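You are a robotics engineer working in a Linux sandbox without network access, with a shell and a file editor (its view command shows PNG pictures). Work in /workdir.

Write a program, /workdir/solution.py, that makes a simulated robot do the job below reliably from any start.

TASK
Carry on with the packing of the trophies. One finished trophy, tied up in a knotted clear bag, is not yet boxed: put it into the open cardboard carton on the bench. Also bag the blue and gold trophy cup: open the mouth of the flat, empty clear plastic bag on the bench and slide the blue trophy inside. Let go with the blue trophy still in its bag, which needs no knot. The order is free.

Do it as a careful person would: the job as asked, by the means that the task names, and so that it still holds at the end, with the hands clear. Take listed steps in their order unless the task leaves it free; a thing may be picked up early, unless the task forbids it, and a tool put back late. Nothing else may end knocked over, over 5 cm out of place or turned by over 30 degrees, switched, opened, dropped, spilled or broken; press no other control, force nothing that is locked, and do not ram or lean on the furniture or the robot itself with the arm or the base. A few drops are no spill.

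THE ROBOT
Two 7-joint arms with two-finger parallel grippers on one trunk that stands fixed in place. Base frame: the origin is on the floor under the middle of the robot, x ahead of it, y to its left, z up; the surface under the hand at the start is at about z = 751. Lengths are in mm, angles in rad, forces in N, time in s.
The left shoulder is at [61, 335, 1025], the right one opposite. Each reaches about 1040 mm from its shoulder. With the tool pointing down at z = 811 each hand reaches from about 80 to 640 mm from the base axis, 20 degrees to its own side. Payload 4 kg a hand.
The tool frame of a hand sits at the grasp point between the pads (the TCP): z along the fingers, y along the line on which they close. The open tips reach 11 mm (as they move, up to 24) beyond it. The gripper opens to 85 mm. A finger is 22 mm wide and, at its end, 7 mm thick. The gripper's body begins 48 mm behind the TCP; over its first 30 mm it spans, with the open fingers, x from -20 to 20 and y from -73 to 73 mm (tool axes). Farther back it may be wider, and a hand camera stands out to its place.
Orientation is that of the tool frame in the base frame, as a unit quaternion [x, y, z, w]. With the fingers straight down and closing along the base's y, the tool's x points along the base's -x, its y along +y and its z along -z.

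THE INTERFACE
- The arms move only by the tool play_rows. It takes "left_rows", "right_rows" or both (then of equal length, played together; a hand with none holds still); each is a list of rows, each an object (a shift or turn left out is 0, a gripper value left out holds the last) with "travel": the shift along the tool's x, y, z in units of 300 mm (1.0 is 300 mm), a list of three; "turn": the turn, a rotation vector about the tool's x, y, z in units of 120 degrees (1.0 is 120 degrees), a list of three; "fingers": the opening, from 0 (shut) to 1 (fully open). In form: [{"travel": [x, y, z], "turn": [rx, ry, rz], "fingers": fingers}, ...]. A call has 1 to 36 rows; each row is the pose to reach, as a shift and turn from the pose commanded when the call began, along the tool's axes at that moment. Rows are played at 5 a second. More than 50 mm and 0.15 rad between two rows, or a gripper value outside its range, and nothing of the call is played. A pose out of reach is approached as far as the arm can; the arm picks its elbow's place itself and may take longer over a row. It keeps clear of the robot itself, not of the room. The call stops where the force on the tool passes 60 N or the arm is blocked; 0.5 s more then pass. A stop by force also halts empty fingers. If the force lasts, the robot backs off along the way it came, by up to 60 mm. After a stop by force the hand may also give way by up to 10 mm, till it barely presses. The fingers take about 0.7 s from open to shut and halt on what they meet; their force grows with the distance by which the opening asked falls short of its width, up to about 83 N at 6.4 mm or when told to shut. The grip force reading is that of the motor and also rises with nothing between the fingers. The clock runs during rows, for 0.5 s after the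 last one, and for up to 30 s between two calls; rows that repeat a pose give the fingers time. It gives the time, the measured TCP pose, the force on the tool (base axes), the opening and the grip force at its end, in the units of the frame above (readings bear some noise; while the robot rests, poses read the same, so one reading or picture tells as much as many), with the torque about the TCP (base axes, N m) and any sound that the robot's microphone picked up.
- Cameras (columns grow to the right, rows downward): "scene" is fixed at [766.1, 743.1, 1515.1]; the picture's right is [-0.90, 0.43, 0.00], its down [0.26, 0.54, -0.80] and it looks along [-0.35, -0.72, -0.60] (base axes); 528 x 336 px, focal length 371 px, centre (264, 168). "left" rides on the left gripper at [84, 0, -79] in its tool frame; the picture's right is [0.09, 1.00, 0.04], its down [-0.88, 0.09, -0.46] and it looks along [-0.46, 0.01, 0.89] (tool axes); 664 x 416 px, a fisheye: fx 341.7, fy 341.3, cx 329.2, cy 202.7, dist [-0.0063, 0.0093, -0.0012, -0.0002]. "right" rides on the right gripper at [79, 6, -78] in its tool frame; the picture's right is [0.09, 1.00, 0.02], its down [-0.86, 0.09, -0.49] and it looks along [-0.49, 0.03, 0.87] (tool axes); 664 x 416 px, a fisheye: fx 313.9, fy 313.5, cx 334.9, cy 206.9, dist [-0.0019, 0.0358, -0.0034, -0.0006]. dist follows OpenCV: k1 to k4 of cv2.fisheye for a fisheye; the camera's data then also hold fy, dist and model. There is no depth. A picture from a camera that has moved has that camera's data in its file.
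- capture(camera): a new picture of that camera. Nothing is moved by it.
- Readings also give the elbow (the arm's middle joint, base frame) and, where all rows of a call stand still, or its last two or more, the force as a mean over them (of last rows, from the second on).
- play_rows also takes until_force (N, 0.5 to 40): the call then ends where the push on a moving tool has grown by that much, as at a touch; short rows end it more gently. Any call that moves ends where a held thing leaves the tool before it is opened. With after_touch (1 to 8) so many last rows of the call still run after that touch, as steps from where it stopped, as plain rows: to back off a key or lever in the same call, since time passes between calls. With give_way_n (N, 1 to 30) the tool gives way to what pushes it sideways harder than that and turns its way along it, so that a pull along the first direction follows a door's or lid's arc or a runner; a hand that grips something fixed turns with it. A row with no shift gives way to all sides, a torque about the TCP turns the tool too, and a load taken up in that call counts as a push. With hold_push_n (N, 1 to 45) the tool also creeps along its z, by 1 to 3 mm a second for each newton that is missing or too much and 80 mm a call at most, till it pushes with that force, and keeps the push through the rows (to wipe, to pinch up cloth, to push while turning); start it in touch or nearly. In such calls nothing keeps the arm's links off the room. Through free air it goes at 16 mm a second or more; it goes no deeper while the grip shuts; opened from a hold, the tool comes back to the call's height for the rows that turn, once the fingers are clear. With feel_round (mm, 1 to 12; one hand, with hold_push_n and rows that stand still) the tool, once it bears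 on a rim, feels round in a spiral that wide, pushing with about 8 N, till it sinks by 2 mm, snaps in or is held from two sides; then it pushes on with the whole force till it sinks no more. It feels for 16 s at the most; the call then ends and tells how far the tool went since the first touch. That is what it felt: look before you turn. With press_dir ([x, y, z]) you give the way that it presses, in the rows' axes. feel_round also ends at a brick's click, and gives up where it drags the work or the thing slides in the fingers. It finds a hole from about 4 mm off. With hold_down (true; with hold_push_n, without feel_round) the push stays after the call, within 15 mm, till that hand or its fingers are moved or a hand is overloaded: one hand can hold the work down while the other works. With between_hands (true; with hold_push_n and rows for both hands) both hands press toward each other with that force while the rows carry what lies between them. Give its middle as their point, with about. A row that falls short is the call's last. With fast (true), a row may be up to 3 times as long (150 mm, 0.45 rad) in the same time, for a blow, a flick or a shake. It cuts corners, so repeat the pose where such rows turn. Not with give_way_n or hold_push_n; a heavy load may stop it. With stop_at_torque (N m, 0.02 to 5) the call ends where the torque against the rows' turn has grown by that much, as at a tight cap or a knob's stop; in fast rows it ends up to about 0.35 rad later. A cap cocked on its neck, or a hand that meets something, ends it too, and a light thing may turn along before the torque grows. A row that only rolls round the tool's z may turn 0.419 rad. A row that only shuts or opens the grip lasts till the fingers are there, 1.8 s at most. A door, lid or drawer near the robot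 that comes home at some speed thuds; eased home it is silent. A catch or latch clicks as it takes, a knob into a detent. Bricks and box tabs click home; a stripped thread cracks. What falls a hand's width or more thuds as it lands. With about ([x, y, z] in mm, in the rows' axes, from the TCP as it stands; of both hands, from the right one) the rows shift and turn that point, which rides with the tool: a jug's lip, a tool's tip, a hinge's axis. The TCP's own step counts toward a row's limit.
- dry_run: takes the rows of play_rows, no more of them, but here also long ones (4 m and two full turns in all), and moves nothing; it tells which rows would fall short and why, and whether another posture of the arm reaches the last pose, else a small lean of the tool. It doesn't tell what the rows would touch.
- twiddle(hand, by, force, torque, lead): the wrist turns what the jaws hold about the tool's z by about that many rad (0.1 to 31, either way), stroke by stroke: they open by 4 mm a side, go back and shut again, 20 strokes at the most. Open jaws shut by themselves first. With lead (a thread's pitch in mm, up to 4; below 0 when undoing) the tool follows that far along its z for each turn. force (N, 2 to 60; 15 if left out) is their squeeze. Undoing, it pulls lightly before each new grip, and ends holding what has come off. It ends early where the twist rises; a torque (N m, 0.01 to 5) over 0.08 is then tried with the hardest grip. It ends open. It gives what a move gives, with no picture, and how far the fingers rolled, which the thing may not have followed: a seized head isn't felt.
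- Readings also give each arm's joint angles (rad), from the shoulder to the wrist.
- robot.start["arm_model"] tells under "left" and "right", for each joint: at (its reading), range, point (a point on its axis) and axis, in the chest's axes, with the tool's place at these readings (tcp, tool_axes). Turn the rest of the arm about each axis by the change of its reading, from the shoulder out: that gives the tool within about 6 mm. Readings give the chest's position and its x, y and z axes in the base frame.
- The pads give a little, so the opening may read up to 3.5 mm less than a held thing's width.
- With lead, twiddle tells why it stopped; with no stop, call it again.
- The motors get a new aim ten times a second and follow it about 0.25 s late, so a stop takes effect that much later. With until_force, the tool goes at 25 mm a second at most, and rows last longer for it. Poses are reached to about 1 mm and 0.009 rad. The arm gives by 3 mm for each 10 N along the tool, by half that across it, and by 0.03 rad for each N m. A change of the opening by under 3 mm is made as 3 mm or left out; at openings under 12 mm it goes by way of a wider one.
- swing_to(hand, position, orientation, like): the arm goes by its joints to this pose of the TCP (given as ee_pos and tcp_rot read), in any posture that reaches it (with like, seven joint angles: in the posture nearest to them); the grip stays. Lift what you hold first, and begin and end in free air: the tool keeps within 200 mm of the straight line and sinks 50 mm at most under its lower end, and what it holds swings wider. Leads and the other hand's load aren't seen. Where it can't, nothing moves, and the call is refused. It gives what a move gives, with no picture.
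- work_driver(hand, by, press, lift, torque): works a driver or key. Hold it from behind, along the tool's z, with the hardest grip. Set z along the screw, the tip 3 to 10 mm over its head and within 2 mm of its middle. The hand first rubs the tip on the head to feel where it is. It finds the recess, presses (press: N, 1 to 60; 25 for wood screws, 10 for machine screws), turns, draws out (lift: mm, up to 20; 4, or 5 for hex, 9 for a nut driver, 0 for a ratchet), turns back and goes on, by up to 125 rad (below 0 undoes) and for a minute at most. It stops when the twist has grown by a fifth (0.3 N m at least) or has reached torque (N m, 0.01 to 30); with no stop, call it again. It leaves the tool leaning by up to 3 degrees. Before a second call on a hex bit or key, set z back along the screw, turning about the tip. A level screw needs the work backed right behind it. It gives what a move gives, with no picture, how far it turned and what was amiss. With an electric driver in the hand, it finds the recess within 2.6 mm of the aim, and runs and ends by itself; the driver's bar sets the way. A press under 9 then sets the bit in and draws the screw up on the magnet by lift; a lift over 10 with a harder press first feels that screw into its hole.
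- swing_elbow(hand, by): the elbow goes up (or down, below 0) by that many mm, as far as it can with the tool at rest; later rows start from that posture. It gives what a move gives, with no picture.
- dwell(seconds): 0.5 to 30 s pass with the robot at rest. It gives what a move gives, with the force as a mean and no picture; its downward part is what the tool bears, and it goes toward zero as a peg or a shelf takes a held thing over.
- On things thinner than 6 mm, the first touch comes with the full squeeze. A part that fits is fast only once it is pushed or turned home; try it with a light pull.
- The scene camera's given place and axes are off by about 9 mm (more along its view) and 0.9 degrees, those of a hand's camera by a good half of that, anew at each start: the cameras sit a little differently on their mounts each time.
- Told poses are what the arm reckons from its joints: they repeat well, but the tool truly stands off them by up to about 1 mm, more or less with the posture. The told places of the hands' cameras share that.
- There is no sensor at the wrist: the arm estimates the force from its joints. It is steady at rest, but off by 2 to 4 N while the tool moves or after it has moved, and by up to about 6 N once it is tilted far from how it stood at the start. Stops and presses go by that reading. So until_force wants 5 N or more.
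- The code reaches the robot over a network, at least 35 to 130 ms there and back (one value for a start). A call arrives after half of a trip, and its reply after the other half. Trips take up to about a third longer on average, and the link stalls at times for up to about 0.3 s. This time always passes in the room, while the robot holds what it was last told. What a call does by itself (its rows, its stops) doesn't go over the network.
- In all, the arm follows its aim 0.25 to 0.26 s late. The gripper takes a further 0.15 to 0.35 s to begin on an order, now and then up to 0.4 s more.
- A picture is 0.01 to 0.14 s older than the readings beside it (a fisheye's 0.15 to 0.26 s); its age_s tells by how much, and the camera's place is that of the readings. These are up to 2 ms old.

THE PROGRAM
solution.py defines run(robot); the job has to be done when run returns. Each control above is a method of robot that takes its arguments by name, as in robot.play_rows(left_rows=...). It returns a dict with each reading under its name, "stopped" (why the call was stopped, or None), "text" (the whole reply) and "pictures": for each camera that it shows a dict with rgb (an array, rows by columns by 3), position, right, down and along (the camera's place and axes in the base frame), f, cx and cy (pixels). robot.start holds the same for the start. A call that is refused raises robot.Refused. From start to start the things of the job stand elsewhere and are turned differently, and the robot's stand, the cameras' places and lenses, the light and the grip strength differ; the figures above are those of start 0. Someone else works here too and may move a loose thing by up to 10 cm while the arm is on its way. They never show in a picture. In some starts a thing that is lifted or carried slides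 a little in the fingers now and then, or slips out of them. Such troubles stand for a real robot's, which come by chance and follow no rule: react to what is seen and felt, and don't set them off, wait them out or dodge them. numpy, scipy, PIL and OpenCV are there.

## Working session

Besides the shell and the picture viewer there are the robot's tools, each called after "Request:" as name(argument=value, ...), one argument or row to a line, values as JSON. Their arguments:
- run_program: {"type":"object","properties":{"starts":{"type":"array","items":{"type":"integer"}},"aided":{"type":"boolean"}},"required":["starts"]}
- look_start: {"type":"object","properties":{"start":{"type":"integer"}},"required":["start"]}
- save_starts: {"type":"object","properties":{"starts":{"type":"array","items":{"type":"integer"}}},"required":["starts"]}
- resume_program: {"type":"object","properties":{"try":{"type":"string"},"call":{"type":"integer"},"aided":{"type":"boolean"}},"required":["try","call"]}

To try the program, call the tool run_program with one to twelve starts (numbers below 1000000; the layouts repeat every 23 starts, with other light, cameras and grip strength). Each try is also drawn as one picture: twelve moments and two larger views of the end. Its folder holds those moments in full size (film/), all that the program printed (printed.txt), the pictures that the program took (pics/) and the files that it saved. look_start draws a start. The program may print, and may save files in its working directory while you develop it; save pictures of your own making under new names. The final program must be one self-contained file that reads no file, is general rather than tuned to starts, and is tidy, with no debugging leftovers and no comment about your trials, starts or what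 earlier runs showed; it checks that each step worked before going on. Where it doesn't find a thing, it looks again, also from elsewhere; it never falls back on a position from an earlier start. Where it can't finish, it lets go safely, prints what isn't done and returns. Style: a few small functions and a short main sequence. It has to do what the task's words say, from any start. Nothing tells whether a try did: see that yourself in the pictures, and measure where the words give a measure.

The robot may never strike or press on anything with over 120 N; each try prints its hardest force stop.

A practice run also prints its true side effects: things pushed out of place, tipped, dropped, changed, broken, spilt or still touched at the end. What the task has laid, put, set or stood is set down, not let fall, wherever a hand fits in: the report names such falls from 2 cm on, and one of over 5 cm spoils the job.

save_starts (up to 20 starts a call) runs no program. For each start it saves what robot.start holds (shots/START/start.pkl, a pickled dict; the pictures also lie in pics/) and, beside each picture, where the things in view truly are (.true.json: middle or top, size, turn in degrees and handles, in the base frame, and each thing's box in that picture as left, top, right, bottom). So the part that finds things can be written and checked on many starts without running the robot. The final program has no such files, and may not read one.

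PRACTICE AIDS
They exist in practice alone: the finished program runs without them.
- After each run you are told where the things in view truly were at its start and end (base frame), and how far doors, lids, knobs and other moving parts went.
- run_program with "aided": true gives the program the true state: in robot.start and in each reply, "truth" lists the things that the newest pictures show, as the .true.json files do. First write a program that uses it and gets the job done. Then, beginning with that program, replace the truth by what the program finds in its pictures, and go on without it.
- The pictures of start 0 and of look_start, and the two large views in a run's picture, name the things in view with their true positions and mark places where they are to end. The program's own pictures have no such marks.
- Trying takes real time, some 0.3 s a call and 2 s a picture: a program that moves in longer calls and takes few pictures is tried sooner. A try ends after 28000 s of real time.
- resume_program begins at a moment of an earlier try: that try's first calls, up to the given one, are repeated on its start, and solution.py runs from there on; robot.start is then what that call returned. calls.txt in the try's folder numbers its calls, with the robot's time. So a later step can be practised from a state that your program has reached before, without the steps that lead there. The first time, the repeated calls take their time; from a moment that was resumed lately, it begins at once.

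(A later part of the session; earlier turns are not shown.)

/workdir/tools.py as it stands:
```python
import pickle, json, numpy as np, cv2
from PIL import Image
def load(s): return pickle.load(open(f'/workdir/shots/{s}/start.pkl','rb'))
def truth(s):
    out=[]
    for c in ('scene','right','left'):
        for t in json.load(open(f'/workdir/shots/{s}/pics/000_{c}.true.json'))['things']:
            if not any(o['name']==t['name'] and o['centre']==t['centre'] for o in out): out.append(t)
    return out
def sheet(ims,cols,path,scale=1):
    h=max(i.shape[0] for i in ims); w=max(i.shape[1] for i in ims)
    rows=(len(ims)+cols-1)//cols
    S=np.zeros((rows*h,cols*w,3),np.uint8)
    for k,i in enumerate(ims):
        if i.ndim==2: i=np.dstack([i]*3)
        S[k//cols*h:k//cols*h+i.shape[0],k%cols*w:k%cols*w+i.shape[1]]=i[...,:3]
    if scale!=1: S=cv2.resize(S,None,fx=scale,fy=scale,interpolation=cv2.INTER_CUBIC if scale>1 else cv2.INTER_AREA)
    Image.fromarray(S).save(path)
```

View /workdir/v/scene_0.png

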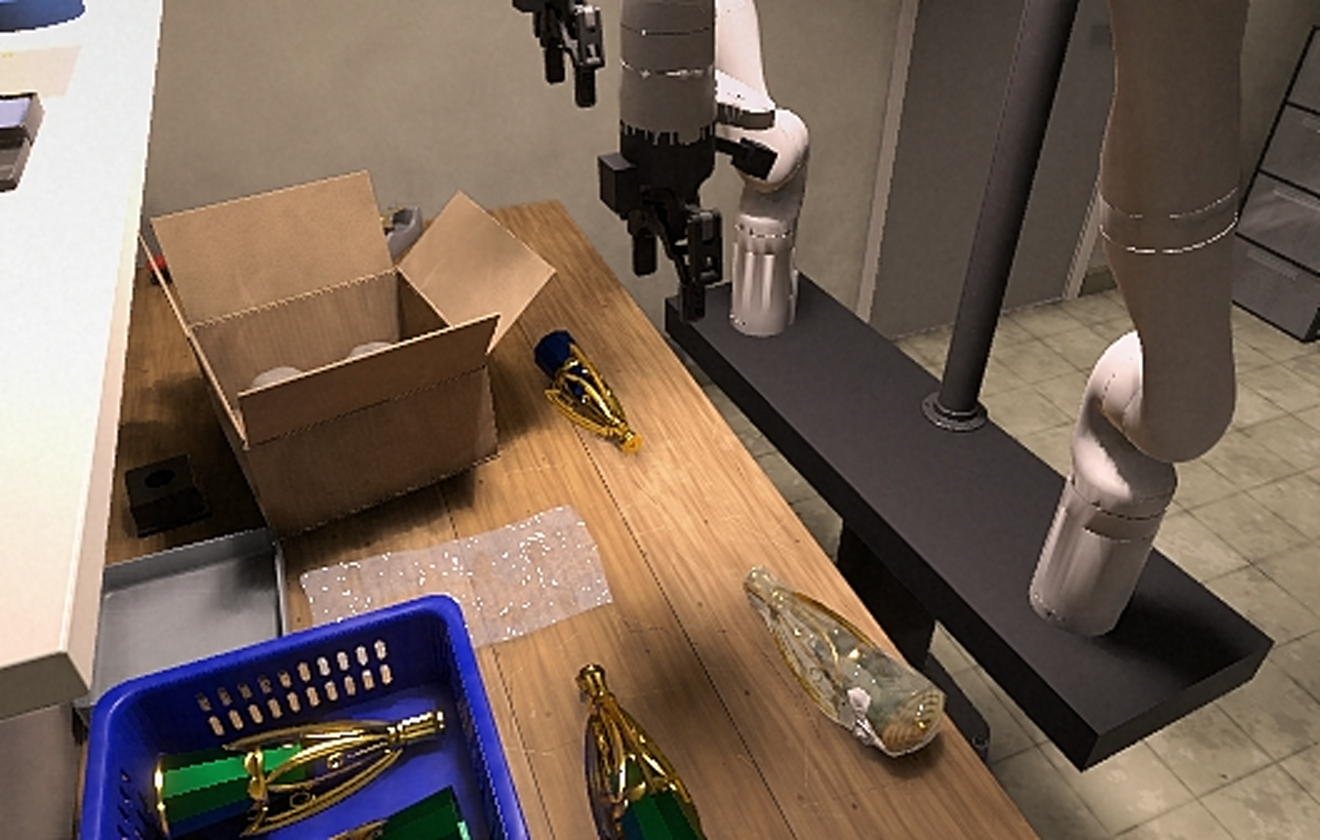

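View /workdir/v/left_0.png

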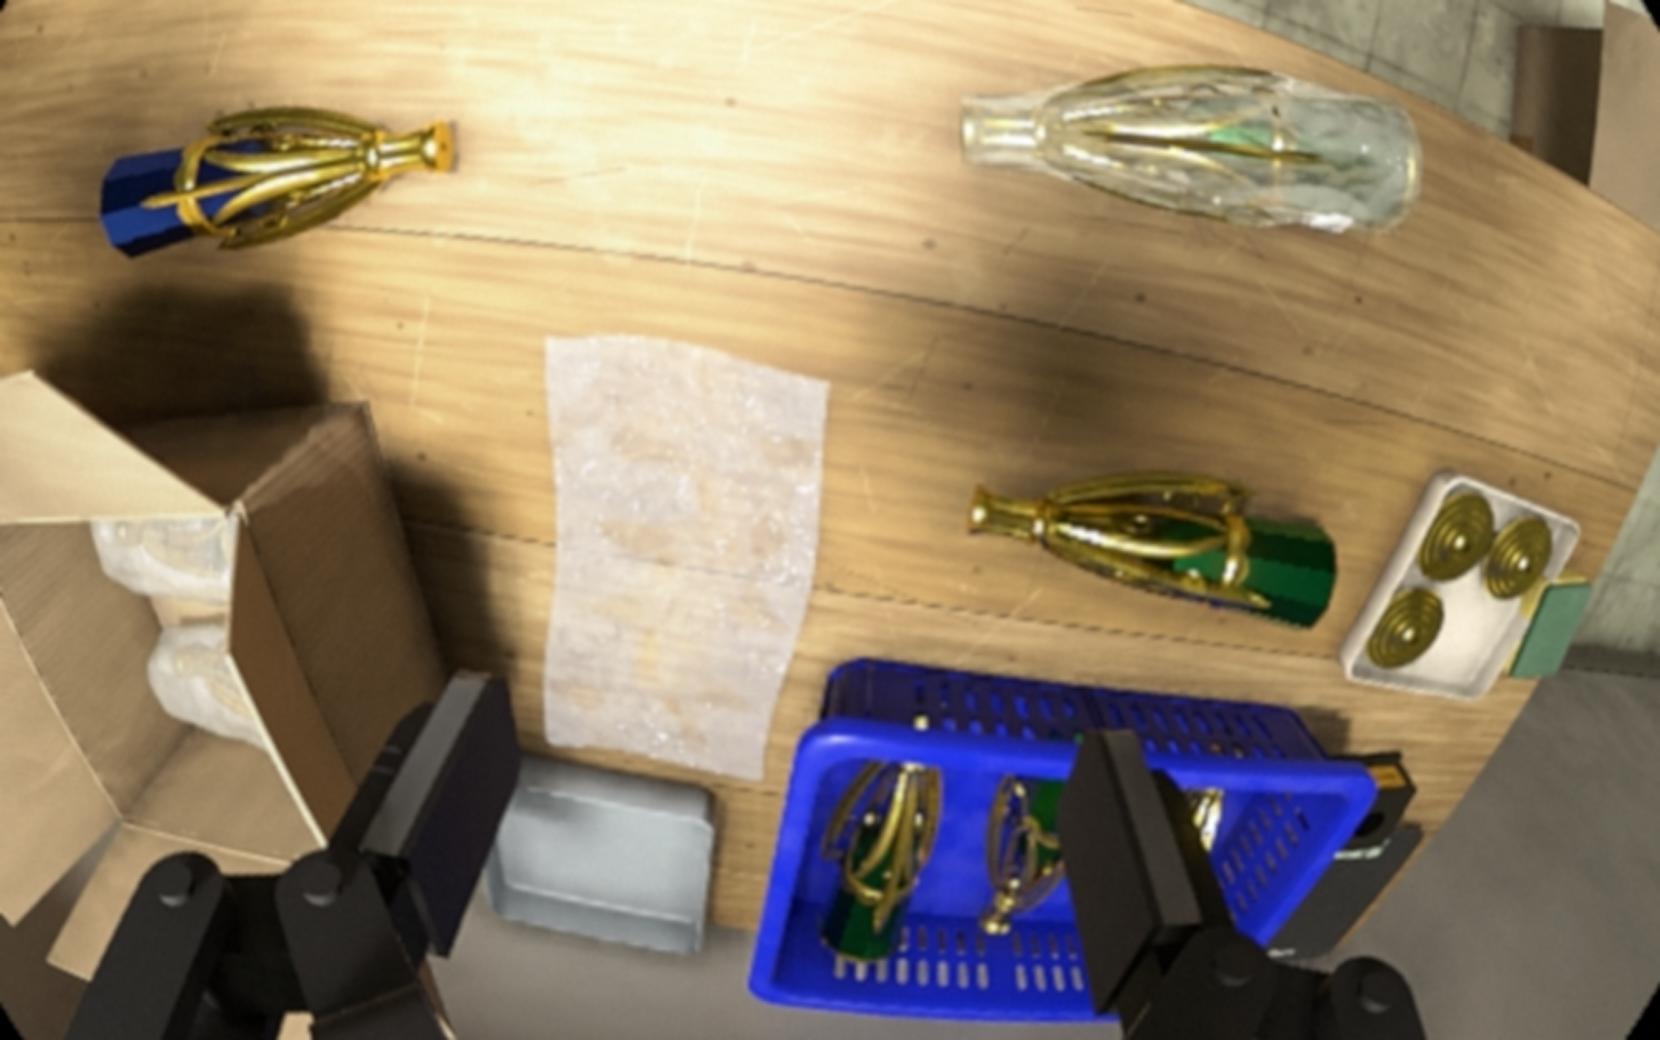

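View /workdir/v/left_a.png

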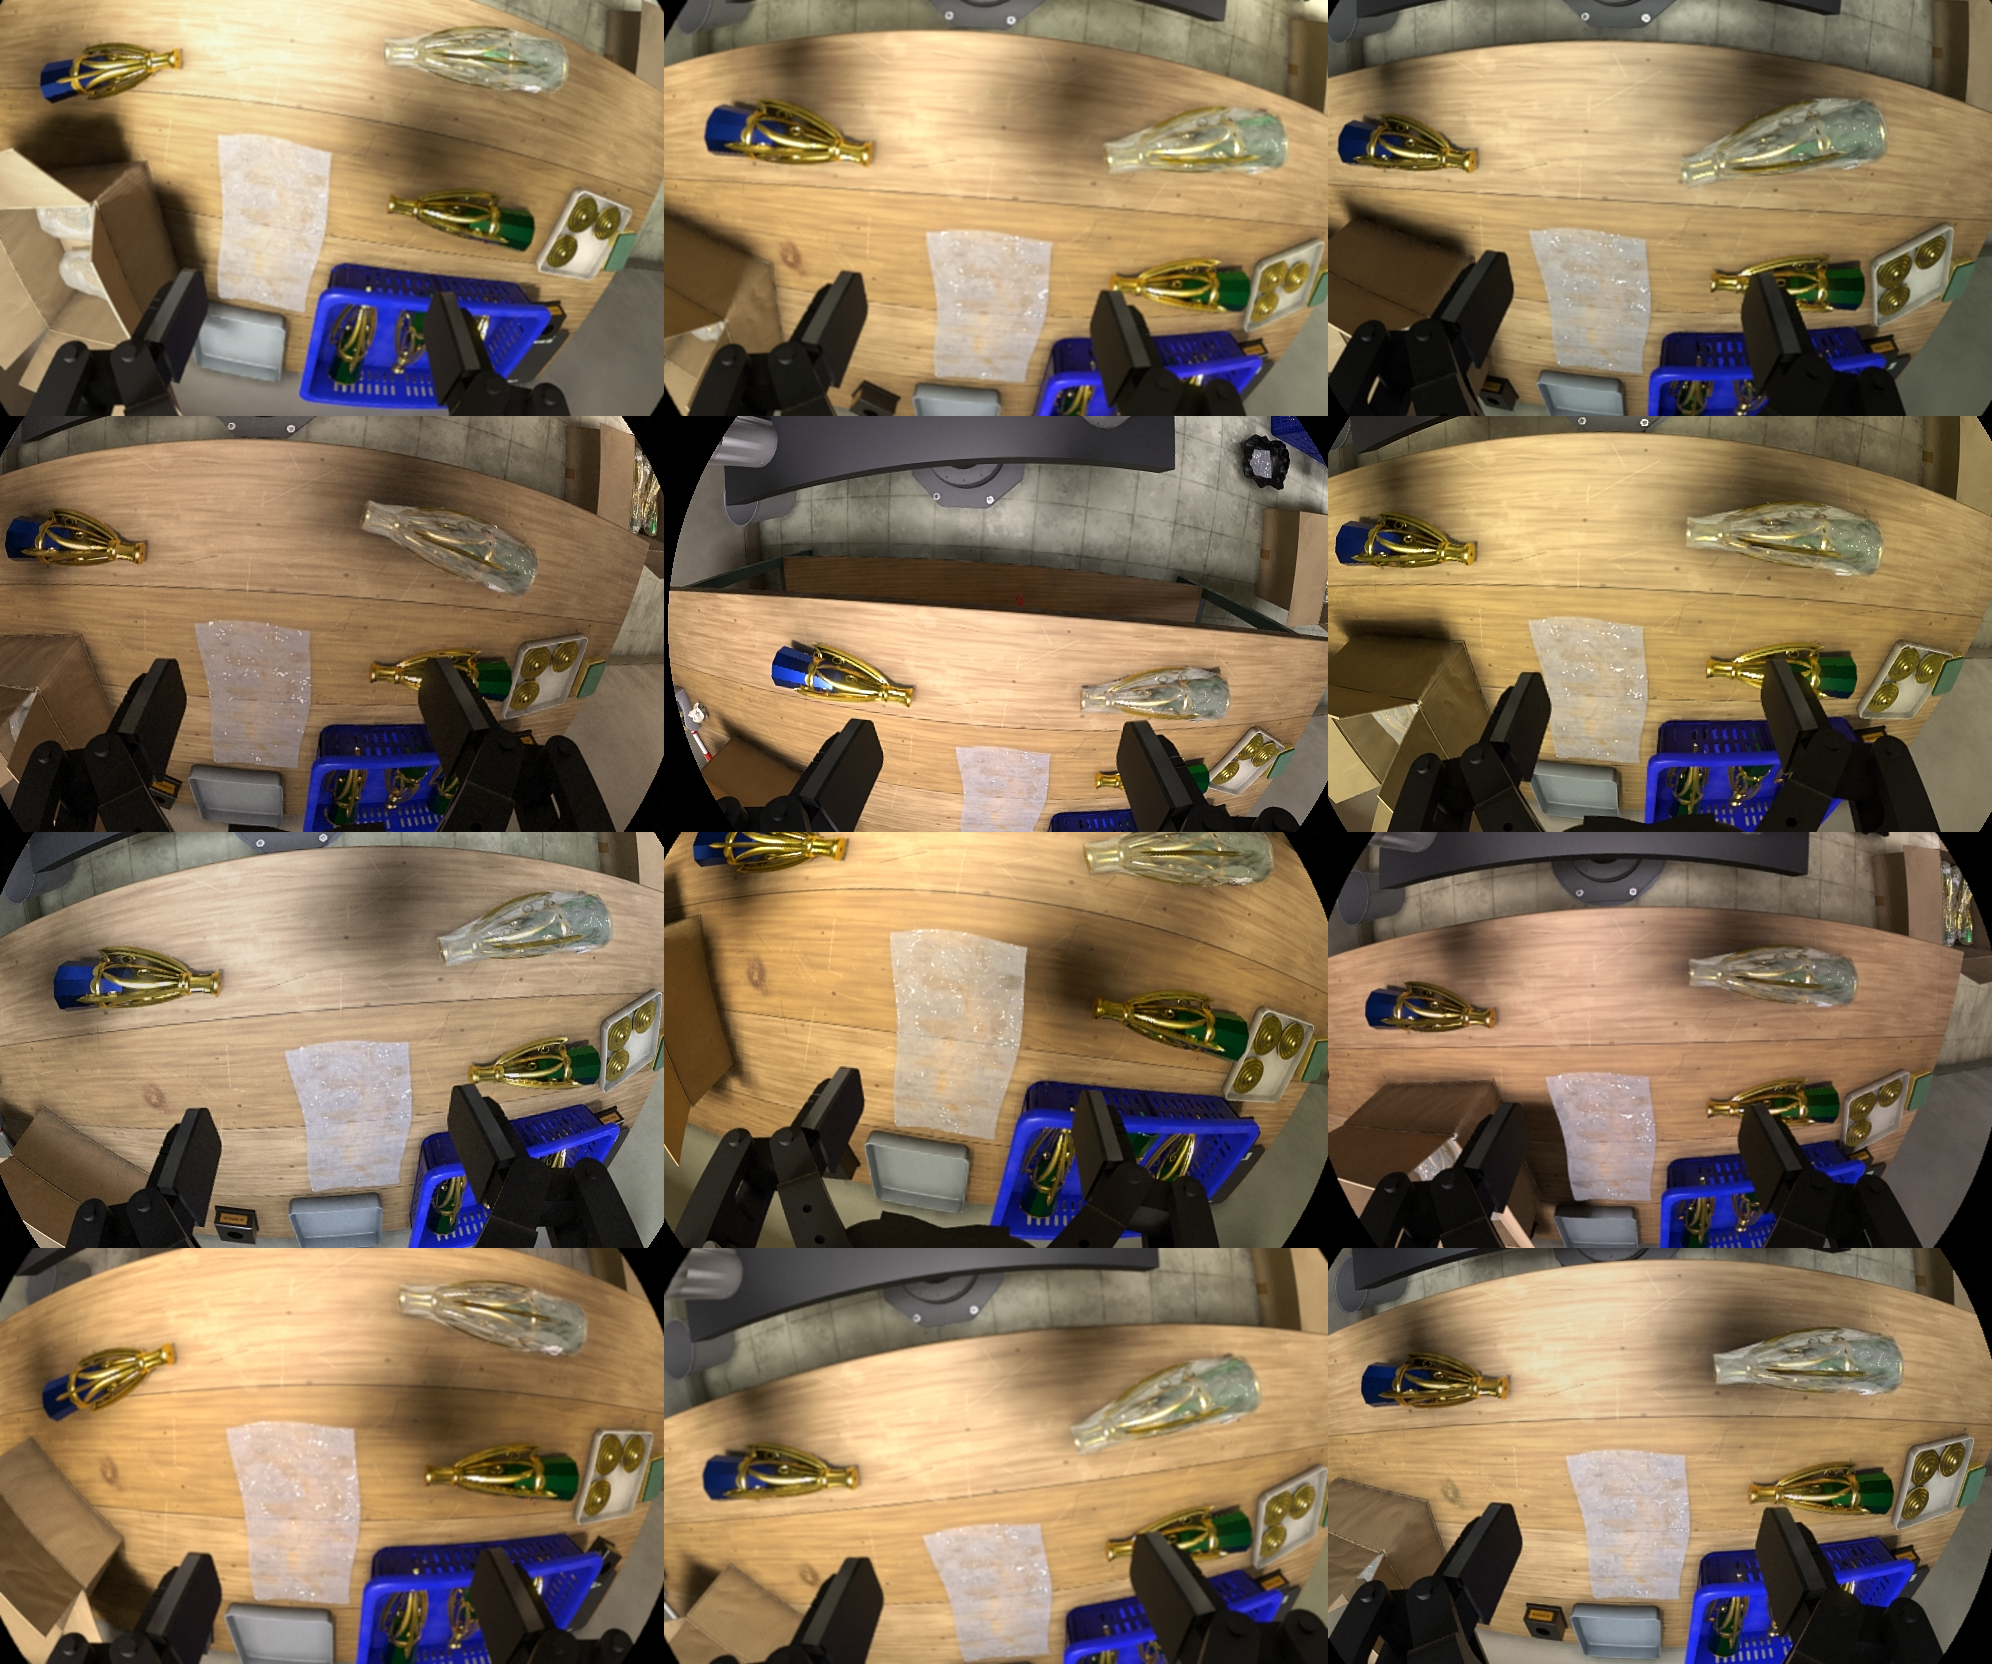

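View /workdir/v/scene_a.png

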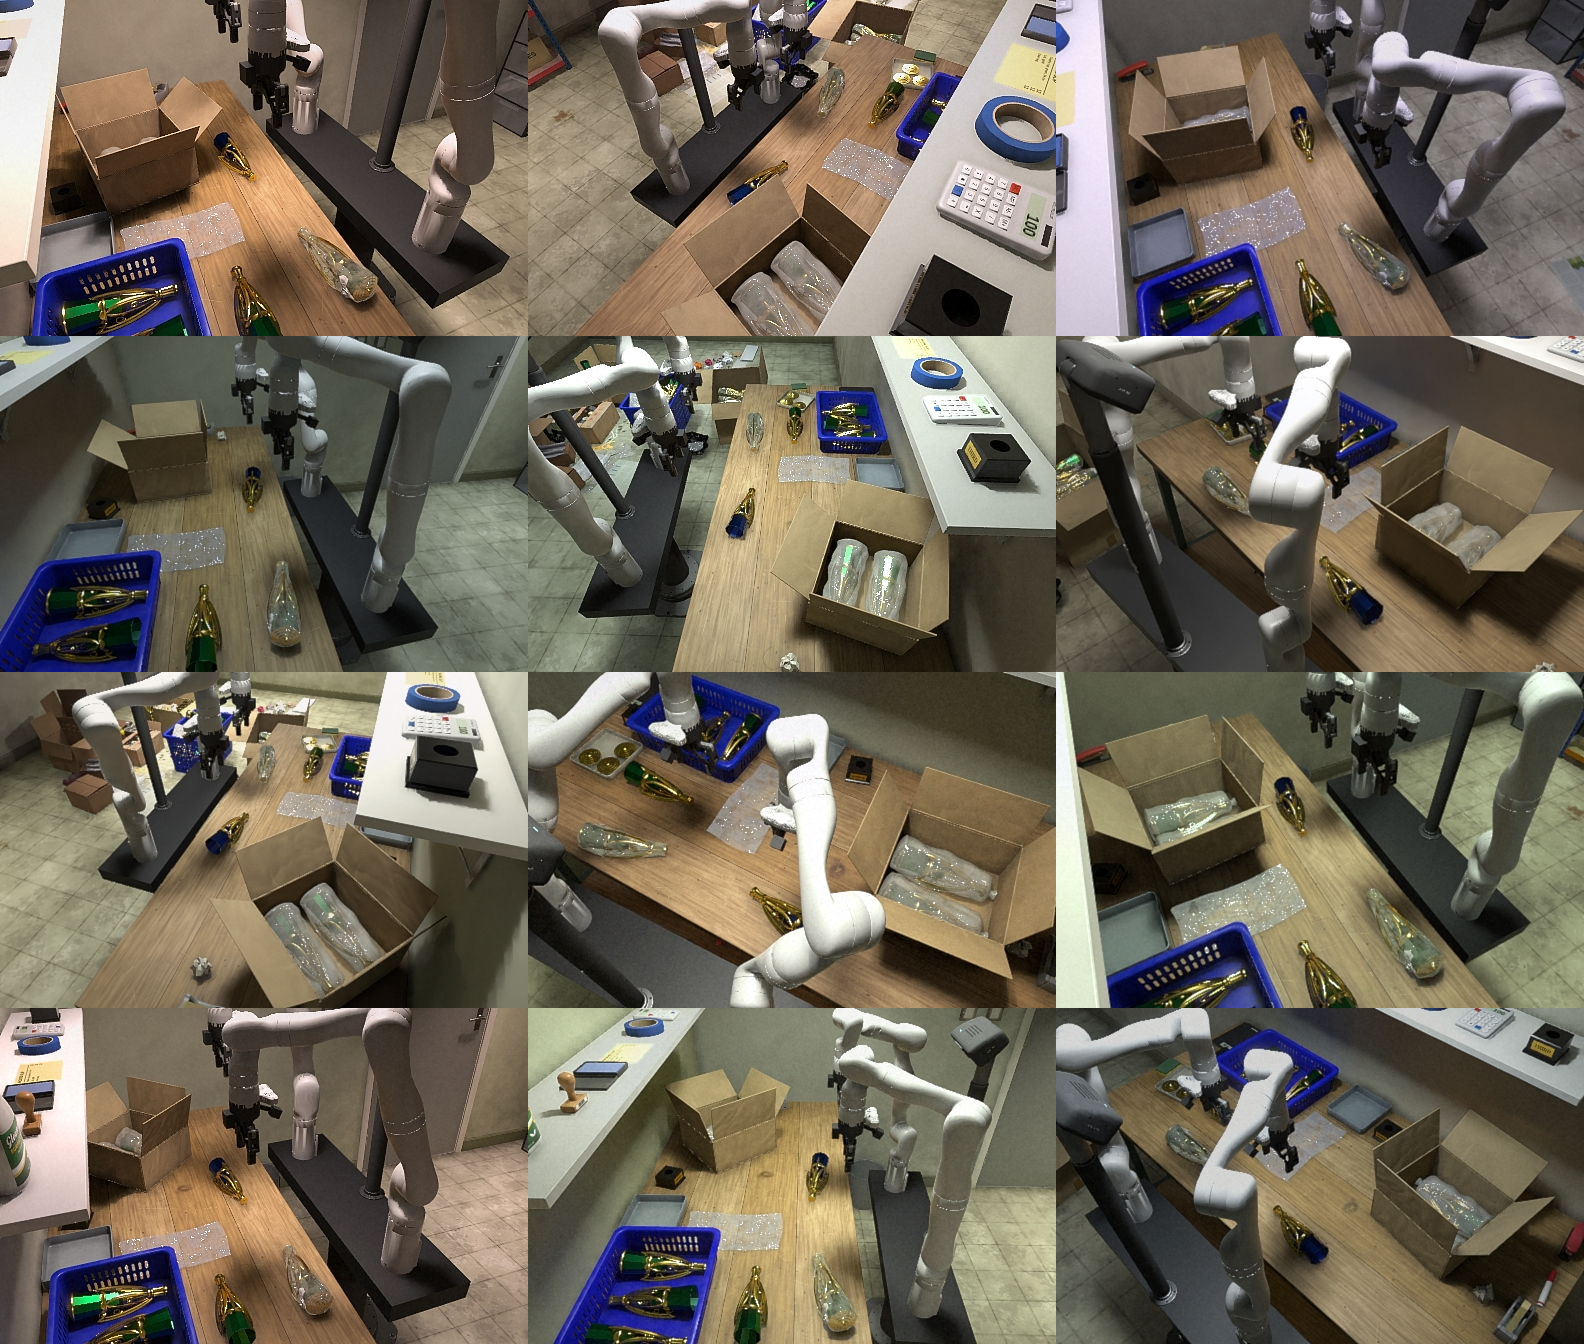

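View /workdir/v/right_a.png

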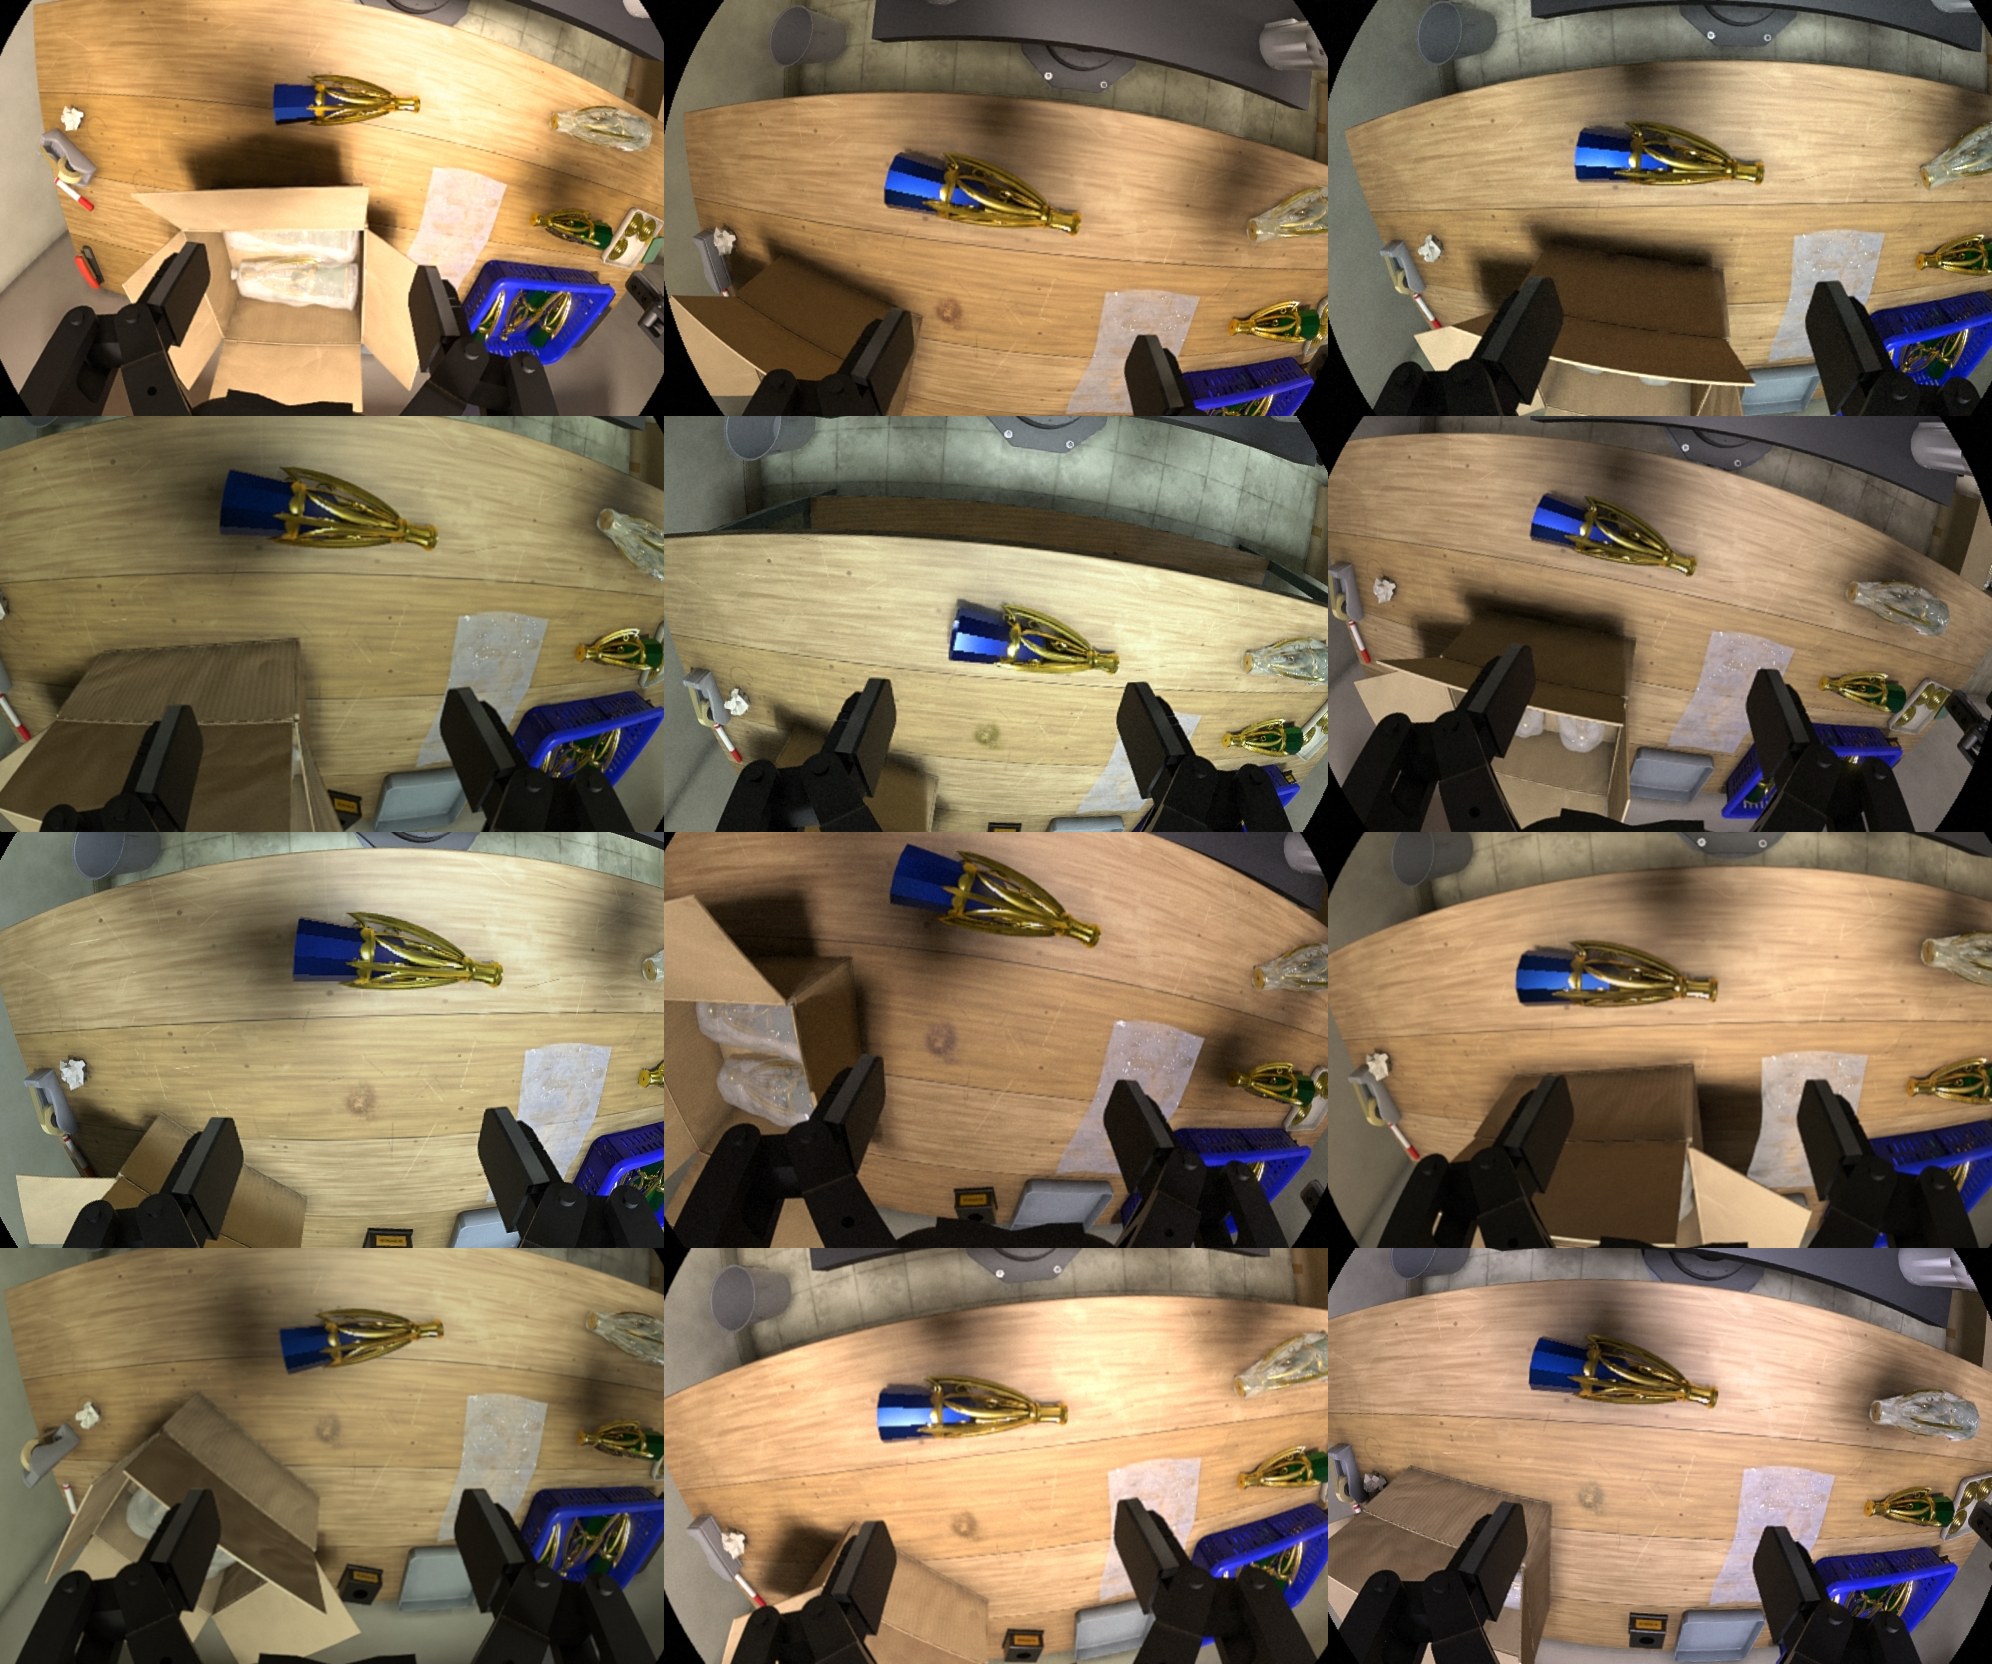

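```bash
cd /workdir; python3 -c "
from tools import *
for s in range(23):
    T=truth(s)
    c=[t for t in T if t['name']=='packing carton'][0]
    a=np.radians(c['yaw']); R=np.array([[np.cos(a),-np.sin(a),0],[np.sin(a),np.cos(a),0],[0,0,1]])
    k=c['size'][0]/293
    o=np.array(c['centre'][:2]+[c['foot_top_z'][0]])
    print(s,c['yaw'],round(k,3),o, round(o[2]/k))
    for t in T:
        if 'flap' in t['name']: print('   ',t['name'],((np.array(t['pivot'])-o)@R/k).round(),((np.array(t['handles'][0])-o)@R/k).round(),((np.array(t['centre'])-o)@R/k).round(),t['now'],t['shut_open'])
" | head -40
cat > lib.py <<'E'
import numpy as np, cv2, time, pickle
from scipy.spatial.transform import Rotation as Rot
np.set_printoptions(precision=1, suppress=True, linewidth=160)
UP = np.array([0., 0., 1.])
def unit(v):
    v = np.asarray(v, float); return v/np.linalg.norm(v)
def frame(z, x):
    z = unit(z); x = np.asarray(x, float); x = unit(x - z*(x@z))
    return np.column_stack([x, np.cross(z, x), z])
def rotz(deg): return Rot.from_euler('z', deg, degrees=True).as_matrix()
def rot(axis, deg): return Rot.from_rotvec(unit(axis)*np.radians(deg)).as_matrix()
DOWN = frame([0,0,-1],[-1,0,0])
class Rig:
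    def __init__(s, robot):
        s.robot = robot; s.last = robot.start; s.cmd = {}; s.n = 0; s.t0 = time.time(); s.shots=[]
        for h in ('left','right'): s.sync(h)
    def pose(s, h):
        return np.array(s.last[h+'_ee_pos']), Rot.from_quat(s.last[h+'_tcp_rot']).as_matrix()
    def sync(s, h): s.cmd[h] = s.pose(h)
    def log(s, tag, hands):
        r = s.last
        for h in hands:
            print(f"[{s.n}] t={r['time']:.1f} rt={time.time()-s.t0:.0f} {tag} {h[0]} p={r[h+'_ee_pos']} err={np.array(r[h+'_ee_pos'])-s.cmd[h][0]} F={r[h+'_ft_force']} T={r[h+'_wrist_torque']} o={r[h+'_opening']} g={r[h+'_finger_force']} stop={r['stopped']}")
    def move(s, left=None, right=None, step=45., turn=0.14, tag='', hold=0, **opt):
        goals = {h: g for h, g in (('left', left), ('right', right)) if g is not None}
        n = 1; plan = {}
        for h, g in goals.items():
            p0, R0 = s.cmd[h]
            p = p0 if g[0] is None else np.asarray(g[0], float); R = R0 if g[1] is None else g[1]
            w = Rot.from_matrix(R0.T@R).as_rotvec()
            n = max(n, int(np.ceil(np.linalg.norm(p-p0)/step)), int(np.ceil(np.linalg.norm(w)/turn)))
            plan[h] = (p0, R0, p, w, g[2] if len(g) > 2 else None)
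        paths = {h: [(p0+(p-p0)*u, R0@Rot.from_rotvec(w*u).as_matrix(), f) for u in list(np.arange(1, n+1)/n)+[1]*hold] for h, (p0, R0, p, w, f) in plan.items()}
        return s.play(paths, tag, **opt)
    def play(s, paths, tag='', **opt):
        n = len(next(iter(paths.values())))
        for i in range(0, n, 36):
            args = {}
            for h, path in paths.items():
                p0, R0 = s.cmd[h]; rows = []
                for p, R, f in path[i:i+36]:
                    row = {'travel': (R0.T@(p-p0)/300).tolist(), 'turn': (Rot.from_matrix(R0.T@R).as_rotvec()/np.radians(120)).tolist()}
                    if f is not None: row['fingers'] = float(np.clip(f/85, 0, 1))
                    rows.append(row)
                args[h+'_rows'] = rows
            s.last = s.robot.play_rows(**args, **opt); s.n += 1
            for h, path in paths.items(): s.cmd[h] = path[i:i+36][-1][:2]
            s.log(tag, paths)
            extra=[l for l in s.last['text'].split('\n') if not l.startswith(('left_','right_','time','chest'))]
            if extra: print('     ', ' | '.join(extra)[:500])
            for h in paths:
                if s.last['stopped'] or opt.get('hold_push_n') or opt.get('give_way_n') or np.linalg.norm(s.pose(h)[0]-s.cmd[h][0])>6: s.sync(h)
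            if s.last['stopped']: break
        return s.last
    def grip(s, h, mm, hold=0, **k): return s.move(**{h: (None, None, mm)}, hold=hold, tag='grip', **k)
    def look(s, cam):
        r = s.robot.capture(camera=cam); s.n += 1
        print(f'[{s.n}] capture', cam)
        s.truth = r.get('truth')
        return r['pictures'][cam]
    def show(s, *names):
        for t in s.truth or []:
            if any(n in t['name'] for n in names): print('      TRUE', {k:v for k,v in t.items() if k not in ('box',)})
def thing(T, name, pick=None):
    L=[t for t in T if t['name']==name]
    return min(L,key=pick) if pick else L[0]
E
cat > e1.py <<'E'
def run(robot):
    g = Rig(robot); T = robot.start['truth']
    print(T); print([a for a in dir(robot) if not a.startswith('_')])
    zt = thing(T,'packing carton')['foot_top_z'][0]
    C = np.array(thing(T,'clear plastic bag')['corners']); m = (C[1]+C[2])/2
    tr = np.array(thing(T,'trophy cup',lambda t:t['centre'][0])['centre'])
    r=g.move(left=(m+[10,0,120], DOWN), right=(tr+[0,0,150], DOWN))
    print(r.keys(), r['text'])
    g.look('left'); g.look('right')
    g.move(left=(m+[10,0,40], DOWN), right=(tr+[-40,-150,80], rotz(90)@DOWN))
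    g.look('left'); g.look('right')
    g.move(left=(m+[-60,0,40], frame([1,0,-0.7],[0,0,1])@rotz(180)))
    g.look('left')
    g.move(left=(m+[10,0,150], DOWN))
    pk = np.array(thing(T,'knotted trophy pack')['centre'])
    g.move(left=(pk+[10,0,120], DOWN))
    g.look('left'); g.look('scene')
E
cat lib.py e1.py > solution.py
```

```text
0 -83.0 1.0 [ 704. -302.  751.] 751
    packing carton near flap [   1. -140.  148.] [   2. -241.  232.] [   1. -194.  193.] 140.3 [0.0, 140.0]
    packing carton left flap [-144.   -1.  144.] [-220.   -1.  251.] [-186.   -1.  201.] 125.1 [0.0, 125.0]
1 -13.0 1.133 [ 770. -505.  865.] 763
    packing carton left flap [-145.    1.  144.] [-220.    1.  252.] [-185.    1.  201.] 125.0 [0.0, 125.0]
2 -8.0 1.123 [ 749. -303.  856.] 762
    packing carton left flap [-145.    0.  143.] [-220.    2.  251.] [-185.    1.  201.] 125.0 [0.0, 125.0]
3 91.0 1.113 [ 713. -434.  849.] 763
    packing carton rear flap [ -0. 139. 147.] [ -1. 154. 279.] [ -0. 147. 218.] 96.0 [0.0, 110.0]
    packing carton right flap [145.   0. 144.] [176.   1. 271.] [162.  -0. 212.] 104.0 [0.0, 110.0]
4 -113.0 1.092 [ 931. -489.  834.] 764
5 -5.0 1.099 [ 691. -401.  825.] 751
    packing carton left flap [-145.    0.  144.] [-220.   -0.  251.] [-185.   -1.  201.] 125.1 [0.0, 125.0]
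    packing carton rear flap [ -0. 140. 148.] [ -1. 153. 278.] [ -0. 147. 218.] 96.0 [0.0, 110.0]
6 -41.0 1.109 [ 859. -574.  829.] 747
    packing carton left flap [-145.   -1.  143.] [-220.   -1.  251.] [-185.   -2.  201.] 125.1 [0.0, 125.0]
7 -88.0 1.133 [ 579. -646.  854.] 754
    packing carton left flap [-145.   -0.  144.] [-221.    1.  251.] [-185.    0.  201.] 125.1 [0.0, 125.0]
    packing carton near flap [  -0. -140.  147.] [  -0. -241.  232.] [  -1. -194.  192.] 140.3 [0.0, 140.0]
8 -174.0 1.13 [ 744. -274.  847.] 750
    packing carton right flap [144.  -0. 144.] [176.   0. 271.] [161.  -0. 212.] 104.0 [0.0, 110.0]
    packing carton near flap [  -0. -140.  148.] [  -0. -240.  233.] [   0. -193.  193.] 140.0 [0.0, 140.0]
9 133.0 0.99 [ 686. -466.  749.] 757
    packing carton right flap [145.   0. 144.] [177.  -0. 272.] [162.  -0. 213.] 104.0 [0.0, 110.0]
    packing carton rear flap [ -1. 140. 149.] [ -0. 154. 280.] [ -1. 147. 218.] 96.0 [0.0, 110.0]
10 43.0 1.133 [ 850. -436.  865.] 763
    packing carton rear flap [  1. 139. 148.] [  1. 154. 279.] [  0. 147. 218.] 96.0 [0.0, 110.0]
11 83.0 1.096 [ 738. -484.  818.] 747
    packing carton rear flap [ -1. 140. 148.] [ -0. 154. 278.] [ -1. 147. 218.] 96.0 [0.0, 110.0]
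12 5.0 0.973 [ 789. -457.  741.] 762
    packing carton left flap [-144.    1.  144.] [-220.    2.  251.] [-185.    2.  202.] 125.1 [0.0, 125.0]
    packing carton rear flap [  1. 140. 148.] [  1. 154. 279.] [  2. 147. 218.] 96.0 [0.0, 110.0]
13 -132.0 0.983 [ 751. -451.  750.] 763
    packing carton near flap [   1. -141.  148.] [   2. -241.  232.] [   1. -195.  193.] 140.3 [0.0, 140.0]
14 -78.0 1.119 [ 903. -524.  855.] 764
15 9.0 1.126 [ 817. -635.  847.] 752
16 -5.0 1.096 [ 717. -594.  834.] 761
    packing carton left flap [-145.    0.  143.] [-220.    0.  251.] [-185.    0.  201.] 125.1 [0.0, 125.0]
    packing carton rear flap [  1. 140. 148.] [  0. 154. 278.] [ -0. 148. 217.] 96.0 [0.0, 110.0]
17 -31.0 0.997 [ 712. -568.  749.] 752
```

Request:
run_program(
  starts=[0],
  aided=true,
)

```text
start 0: the program ran to its end; ended at 15 s after 12 calls; force stops 0; side effects: stock cup lies mostly off the cloth; picture: runs/003_start0/film.png
truly, at the start (base frame, mm): knotted trophy pack middle [357.0, 290.0, 775.0], turned 10.0 degrees; packing carton middle [704.0, -302.0, 822.0], turned -83.0 degrees; trophy cup middle [397.0, -217.0, 783.0], turned 104.0 degrees; clear plastic bag middle [660.0, 24.0, 753.0]; packing carton near flap middle [512.0, -327.0, 944.0], turned to 140.3 degrees (shut 0.0, open 140.0); packing carton left flap middle [680.0, -118.0, 952.0], turned to 125.1 degrees (shut 0.0, open 125.0); trophy cup middle [584.0, 314.0, 783.0], turned -104.0 degrees
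truly, at the end (base frame, mm): knotted trophy pack middle [357.0, 290.0, 775.0], turned 10.0 degrees; packing carton middle [704.0, -302.0, 822.0], turned -83.0 degrees; trophy cup middle [397.0, -217.0, 783.0], turned 104.0 degrees; clear plastic bag middle [660.0, 24.0, 753.0]; packing carton near flap middle [512.0, -327.0, 944.0], turned to 140.3 degrees (shut 0.0, open 140.0); trophy cup middle [584.0, 314.0, 783.0], turned -104.0 degrees; bagged trophy middle [640.0, -308.0, 788.0]; trophy lid middle [563.0, 564.0, 767.0], turned -8.0 degrees; packing carton right flap middle [725.0, -462.0, 963.0], turned to 104.0 degrees (shut 0.0, open 110.0); trophy lid middle [642.0, 552.0, 767.0], turned -8.0 degrees; packing carton left flap middle [680.0, -118.0, 952.0], turned to 125.1 degrees (shut 0.0, open 125.0); lid tray middle [608.0, 597.0, 763.0], turned -8.0 degrees; bagged trophy middle [768.0, -292.0, 788.0]; trophy lid middle [575.0, 642.0, 767.0], turned -8.0 degrees
truly, parts that move: packing carton near flap turns from 0 (shut) to 140 (open) degrees: 140.3 at the start, 140.3 to 140.3 on the way, 140.3 at the end; packing carton left flap turns from 0 (shut) to 125 (open) degrees: 125.1 at the start, 125.1 to 125.1 on the way, 125.1 at the end; packing carton right flap turns from 0 (shut) to 110 (open) degrees: 104 at the start, 104 to 104 on the way, 104 at the end
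left_ft_force', 'left_wrist_torque', 'left_opening', 'left_finger_force', 'left_joint angles', 'left_elbow', 'right_ee_pos', 'right_tcp_rot', 'right_ft_force', 'right_wrist_torque', 'right_opening', 'right_finger_force', 'right_joint angles', 'right_elbow', "left joints allow a turn about the tool's z of", "right joints allow a turn about the tool's z of", 'chest position', 'chest axes', 'truth', 'pictures']) time: 2.1
left_ee_pos: [514.8, 30.6, 871.6]
left_tcp_rot: [0.001, 1.0, 0.0, 0.0]
left_ft_force: [1.2, 0.7, -0.6]
left_wrist_torque: [-0.01, 0.21, -0.15]
left_opening: 85.3
left_finger_force: 0.1
left_joint angles: [0.386, 0.745, -0.349, 1.389, 0.272, 1.054, 2.358]
left_elbow: [325.1, 227.9, 1335.0]
right_ee_pos: [396.1, -217.1, 932.5]
right_tcp_rot: [0.001, 1.0, 0.0, 0.0]
right_ft_force: [5.0, 0.1, 1.5]
right_wrist_torque: [0.13, 0.81, -0.04]
right_opening: 85.3
right_finger_force: 0.0
right_joint angles: [2.477, -0.627, 1.723, 1.998, 0.691, 1.141, 2.089]
right_elbow: [258.1, -468.9, 1369.2]
left joints allow a turn about the tool's z of: [1.222, -6.283]
right joints allow a turn about the tool's z of: [5.76, -1.571]
chest position: [0.1, -0.0, 1024.7]
chest axes: [[1.0, 0.0, 0.0], [0.0, 1.0, 0.0], [0.0, 0.0, 1.0]]
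[2] capture left
[3] capture right
[4] t=5.5 rt=6  l p=[514.8, 30.9, 791.9] err=[-0.2 -0.1 -0.6] F=[0.8, -0.3, -0.1] T=[0.2, 0.21, 0.04] o=85.3 g=0.1 stop=None
[4] t=5.5 rt=6  r p=[358.8, -356.5, 868.2] err=[ 1.8 10.5  5.2] F=[3.5, -1.0, 1.1] T=[0.19, 0.57, 0.1] o=85.3 g=0.0 stop=None
      right hand out of reach, approached as far as the arm can: row 12 (row 12: joint 6, 7 at its end (1 is at the shoulder); short by 13.0 mm and 0.122 rad) | left joints allow a turn about the tool's z of: [1.222, -6.283] | right joints allow a turn about the tool's z of: [6.283, 0.0]
[5] capture left
[6] capture right
[7] t=9.8 rt=10  l p=[444.8, 30.5, 792.8] err=[-0.2 -0.5  0.3] F=[0.8, 0.2, 2.2] T=[0.03, 0.48, -0.21] o=85.3 g=0.0 stop=None
      left joints allow a turn about the tool's z of: [2.967, -3.491]
[8] capture left
[9] t=12.2 rt=13  l p=[514.9, 30.3, 903.2] err=[-0.1 -0.7  0.7] F=[-0.2, 1.0, -1.7] T=[-0.14, 0.13, 0.05] o=85.3 g=0.0 stop=None
      left joints allow a turn about the tool's z of: [1.222, -6.283]
[10] t=14.9 rt=15  l p=[367.5, 289.8, 894.5] err=[ 0.5 -0.2 -0.5] F=[0.1, 1.4, -0.8] T=[-0.04, 0.02, -0.06] o=85.3 g=0.1 stop=None
      left joints allow a turn about the tool's z of: [1.571, -6.109]
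[11] capture left
[12] capture scene
```

```bash
cd /workdir; ls -R runs/003_start0 | head -60; cat runs/003_start0/calls.txt | cut -c1-200; head -c 300 runs/003_start0/printed.txt | tail -c 100; grep -o "\['Refused.*\]" runs/003_start0/printed.txt
cat > sh.py <<'E'
import sys,glob,os
from tools import *
run=sorted(glob.glob('runs/'+sys.argv[1]+'*'))[-1] if sys.argv[1]!='last' else sorted(glob.glob('runs/*'))[-1]
fs=sorted(glob.glob(run+'/pics/*.png'))
fs=[f for f in fs if not os.path.basename(f).startswith('000')]
cols=int(sys.argv[2]) if len(sys.argv)>2 else 3
if len(sys.argv)>3 and sys.argv[3]!='all': fs=eval('fs['+sys.argv[3]+']') if ':' in sys.argv[3] else [fs[int(i)] for i in sys.argv[3].split(',')]
sc=float(sys.argv[4]) if len(sys.argv)>4 else 1
ims=[]
for f in fs:
    im=np.array(Image.open(f).convert('RGB')); cv2.putText(im,os.path.basename(f)[:-4],(5,18),0,0.6,(255,0,0),2); ims.append(im)
sheet(ims,cols,'v/s.png',sc); print(run,len(fs))
E
python3 sh.py last 2 0:6
```

```text
runs/003_start0:
calls.txt
film
film.png
pics
printed.txt
solution.py

runs/003_start0/film:
00_0s.png
01_0s.png
02_5s.png
03_5s.png
04_5s.png
05_12s.png
06_12s.png
07_15s.png
08_15s.png
09_15s.png
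10_15s.png
11_15s.png

runs/003_start0/pics:
000_left.json
000_left.png
000_right.json
000_right.png
000_scene.json
000_scene.png
002_left.json
002_left.png
003_right.json
003_right.png
006_left.json
006_left.png
007_right.json
007_right.png
009_left.json
009_left.png
013_left.json
013_left.png
014_scene.json
014_scene.png
1 2.1 s play_rows
2 2.2 s capture
3 2.3 s capture
4 5.5 s play_rows
5 5.5 s capture
6 5.6 s capture
7 9.8 s play_rows
8 9.8 s capture
9 12.2 s play_rows
10 14.9 s play_rows
11 14.9 s capture
12 15.0 s capture
.0, 822.0], 'size': [293.0, 283.0, 142.0], 'yaw': -83.0, 'tilt': 0, 'foot_top_z': [751.0, 893.0]}, {['Refused', 'start']
runs/003_start0 6
```

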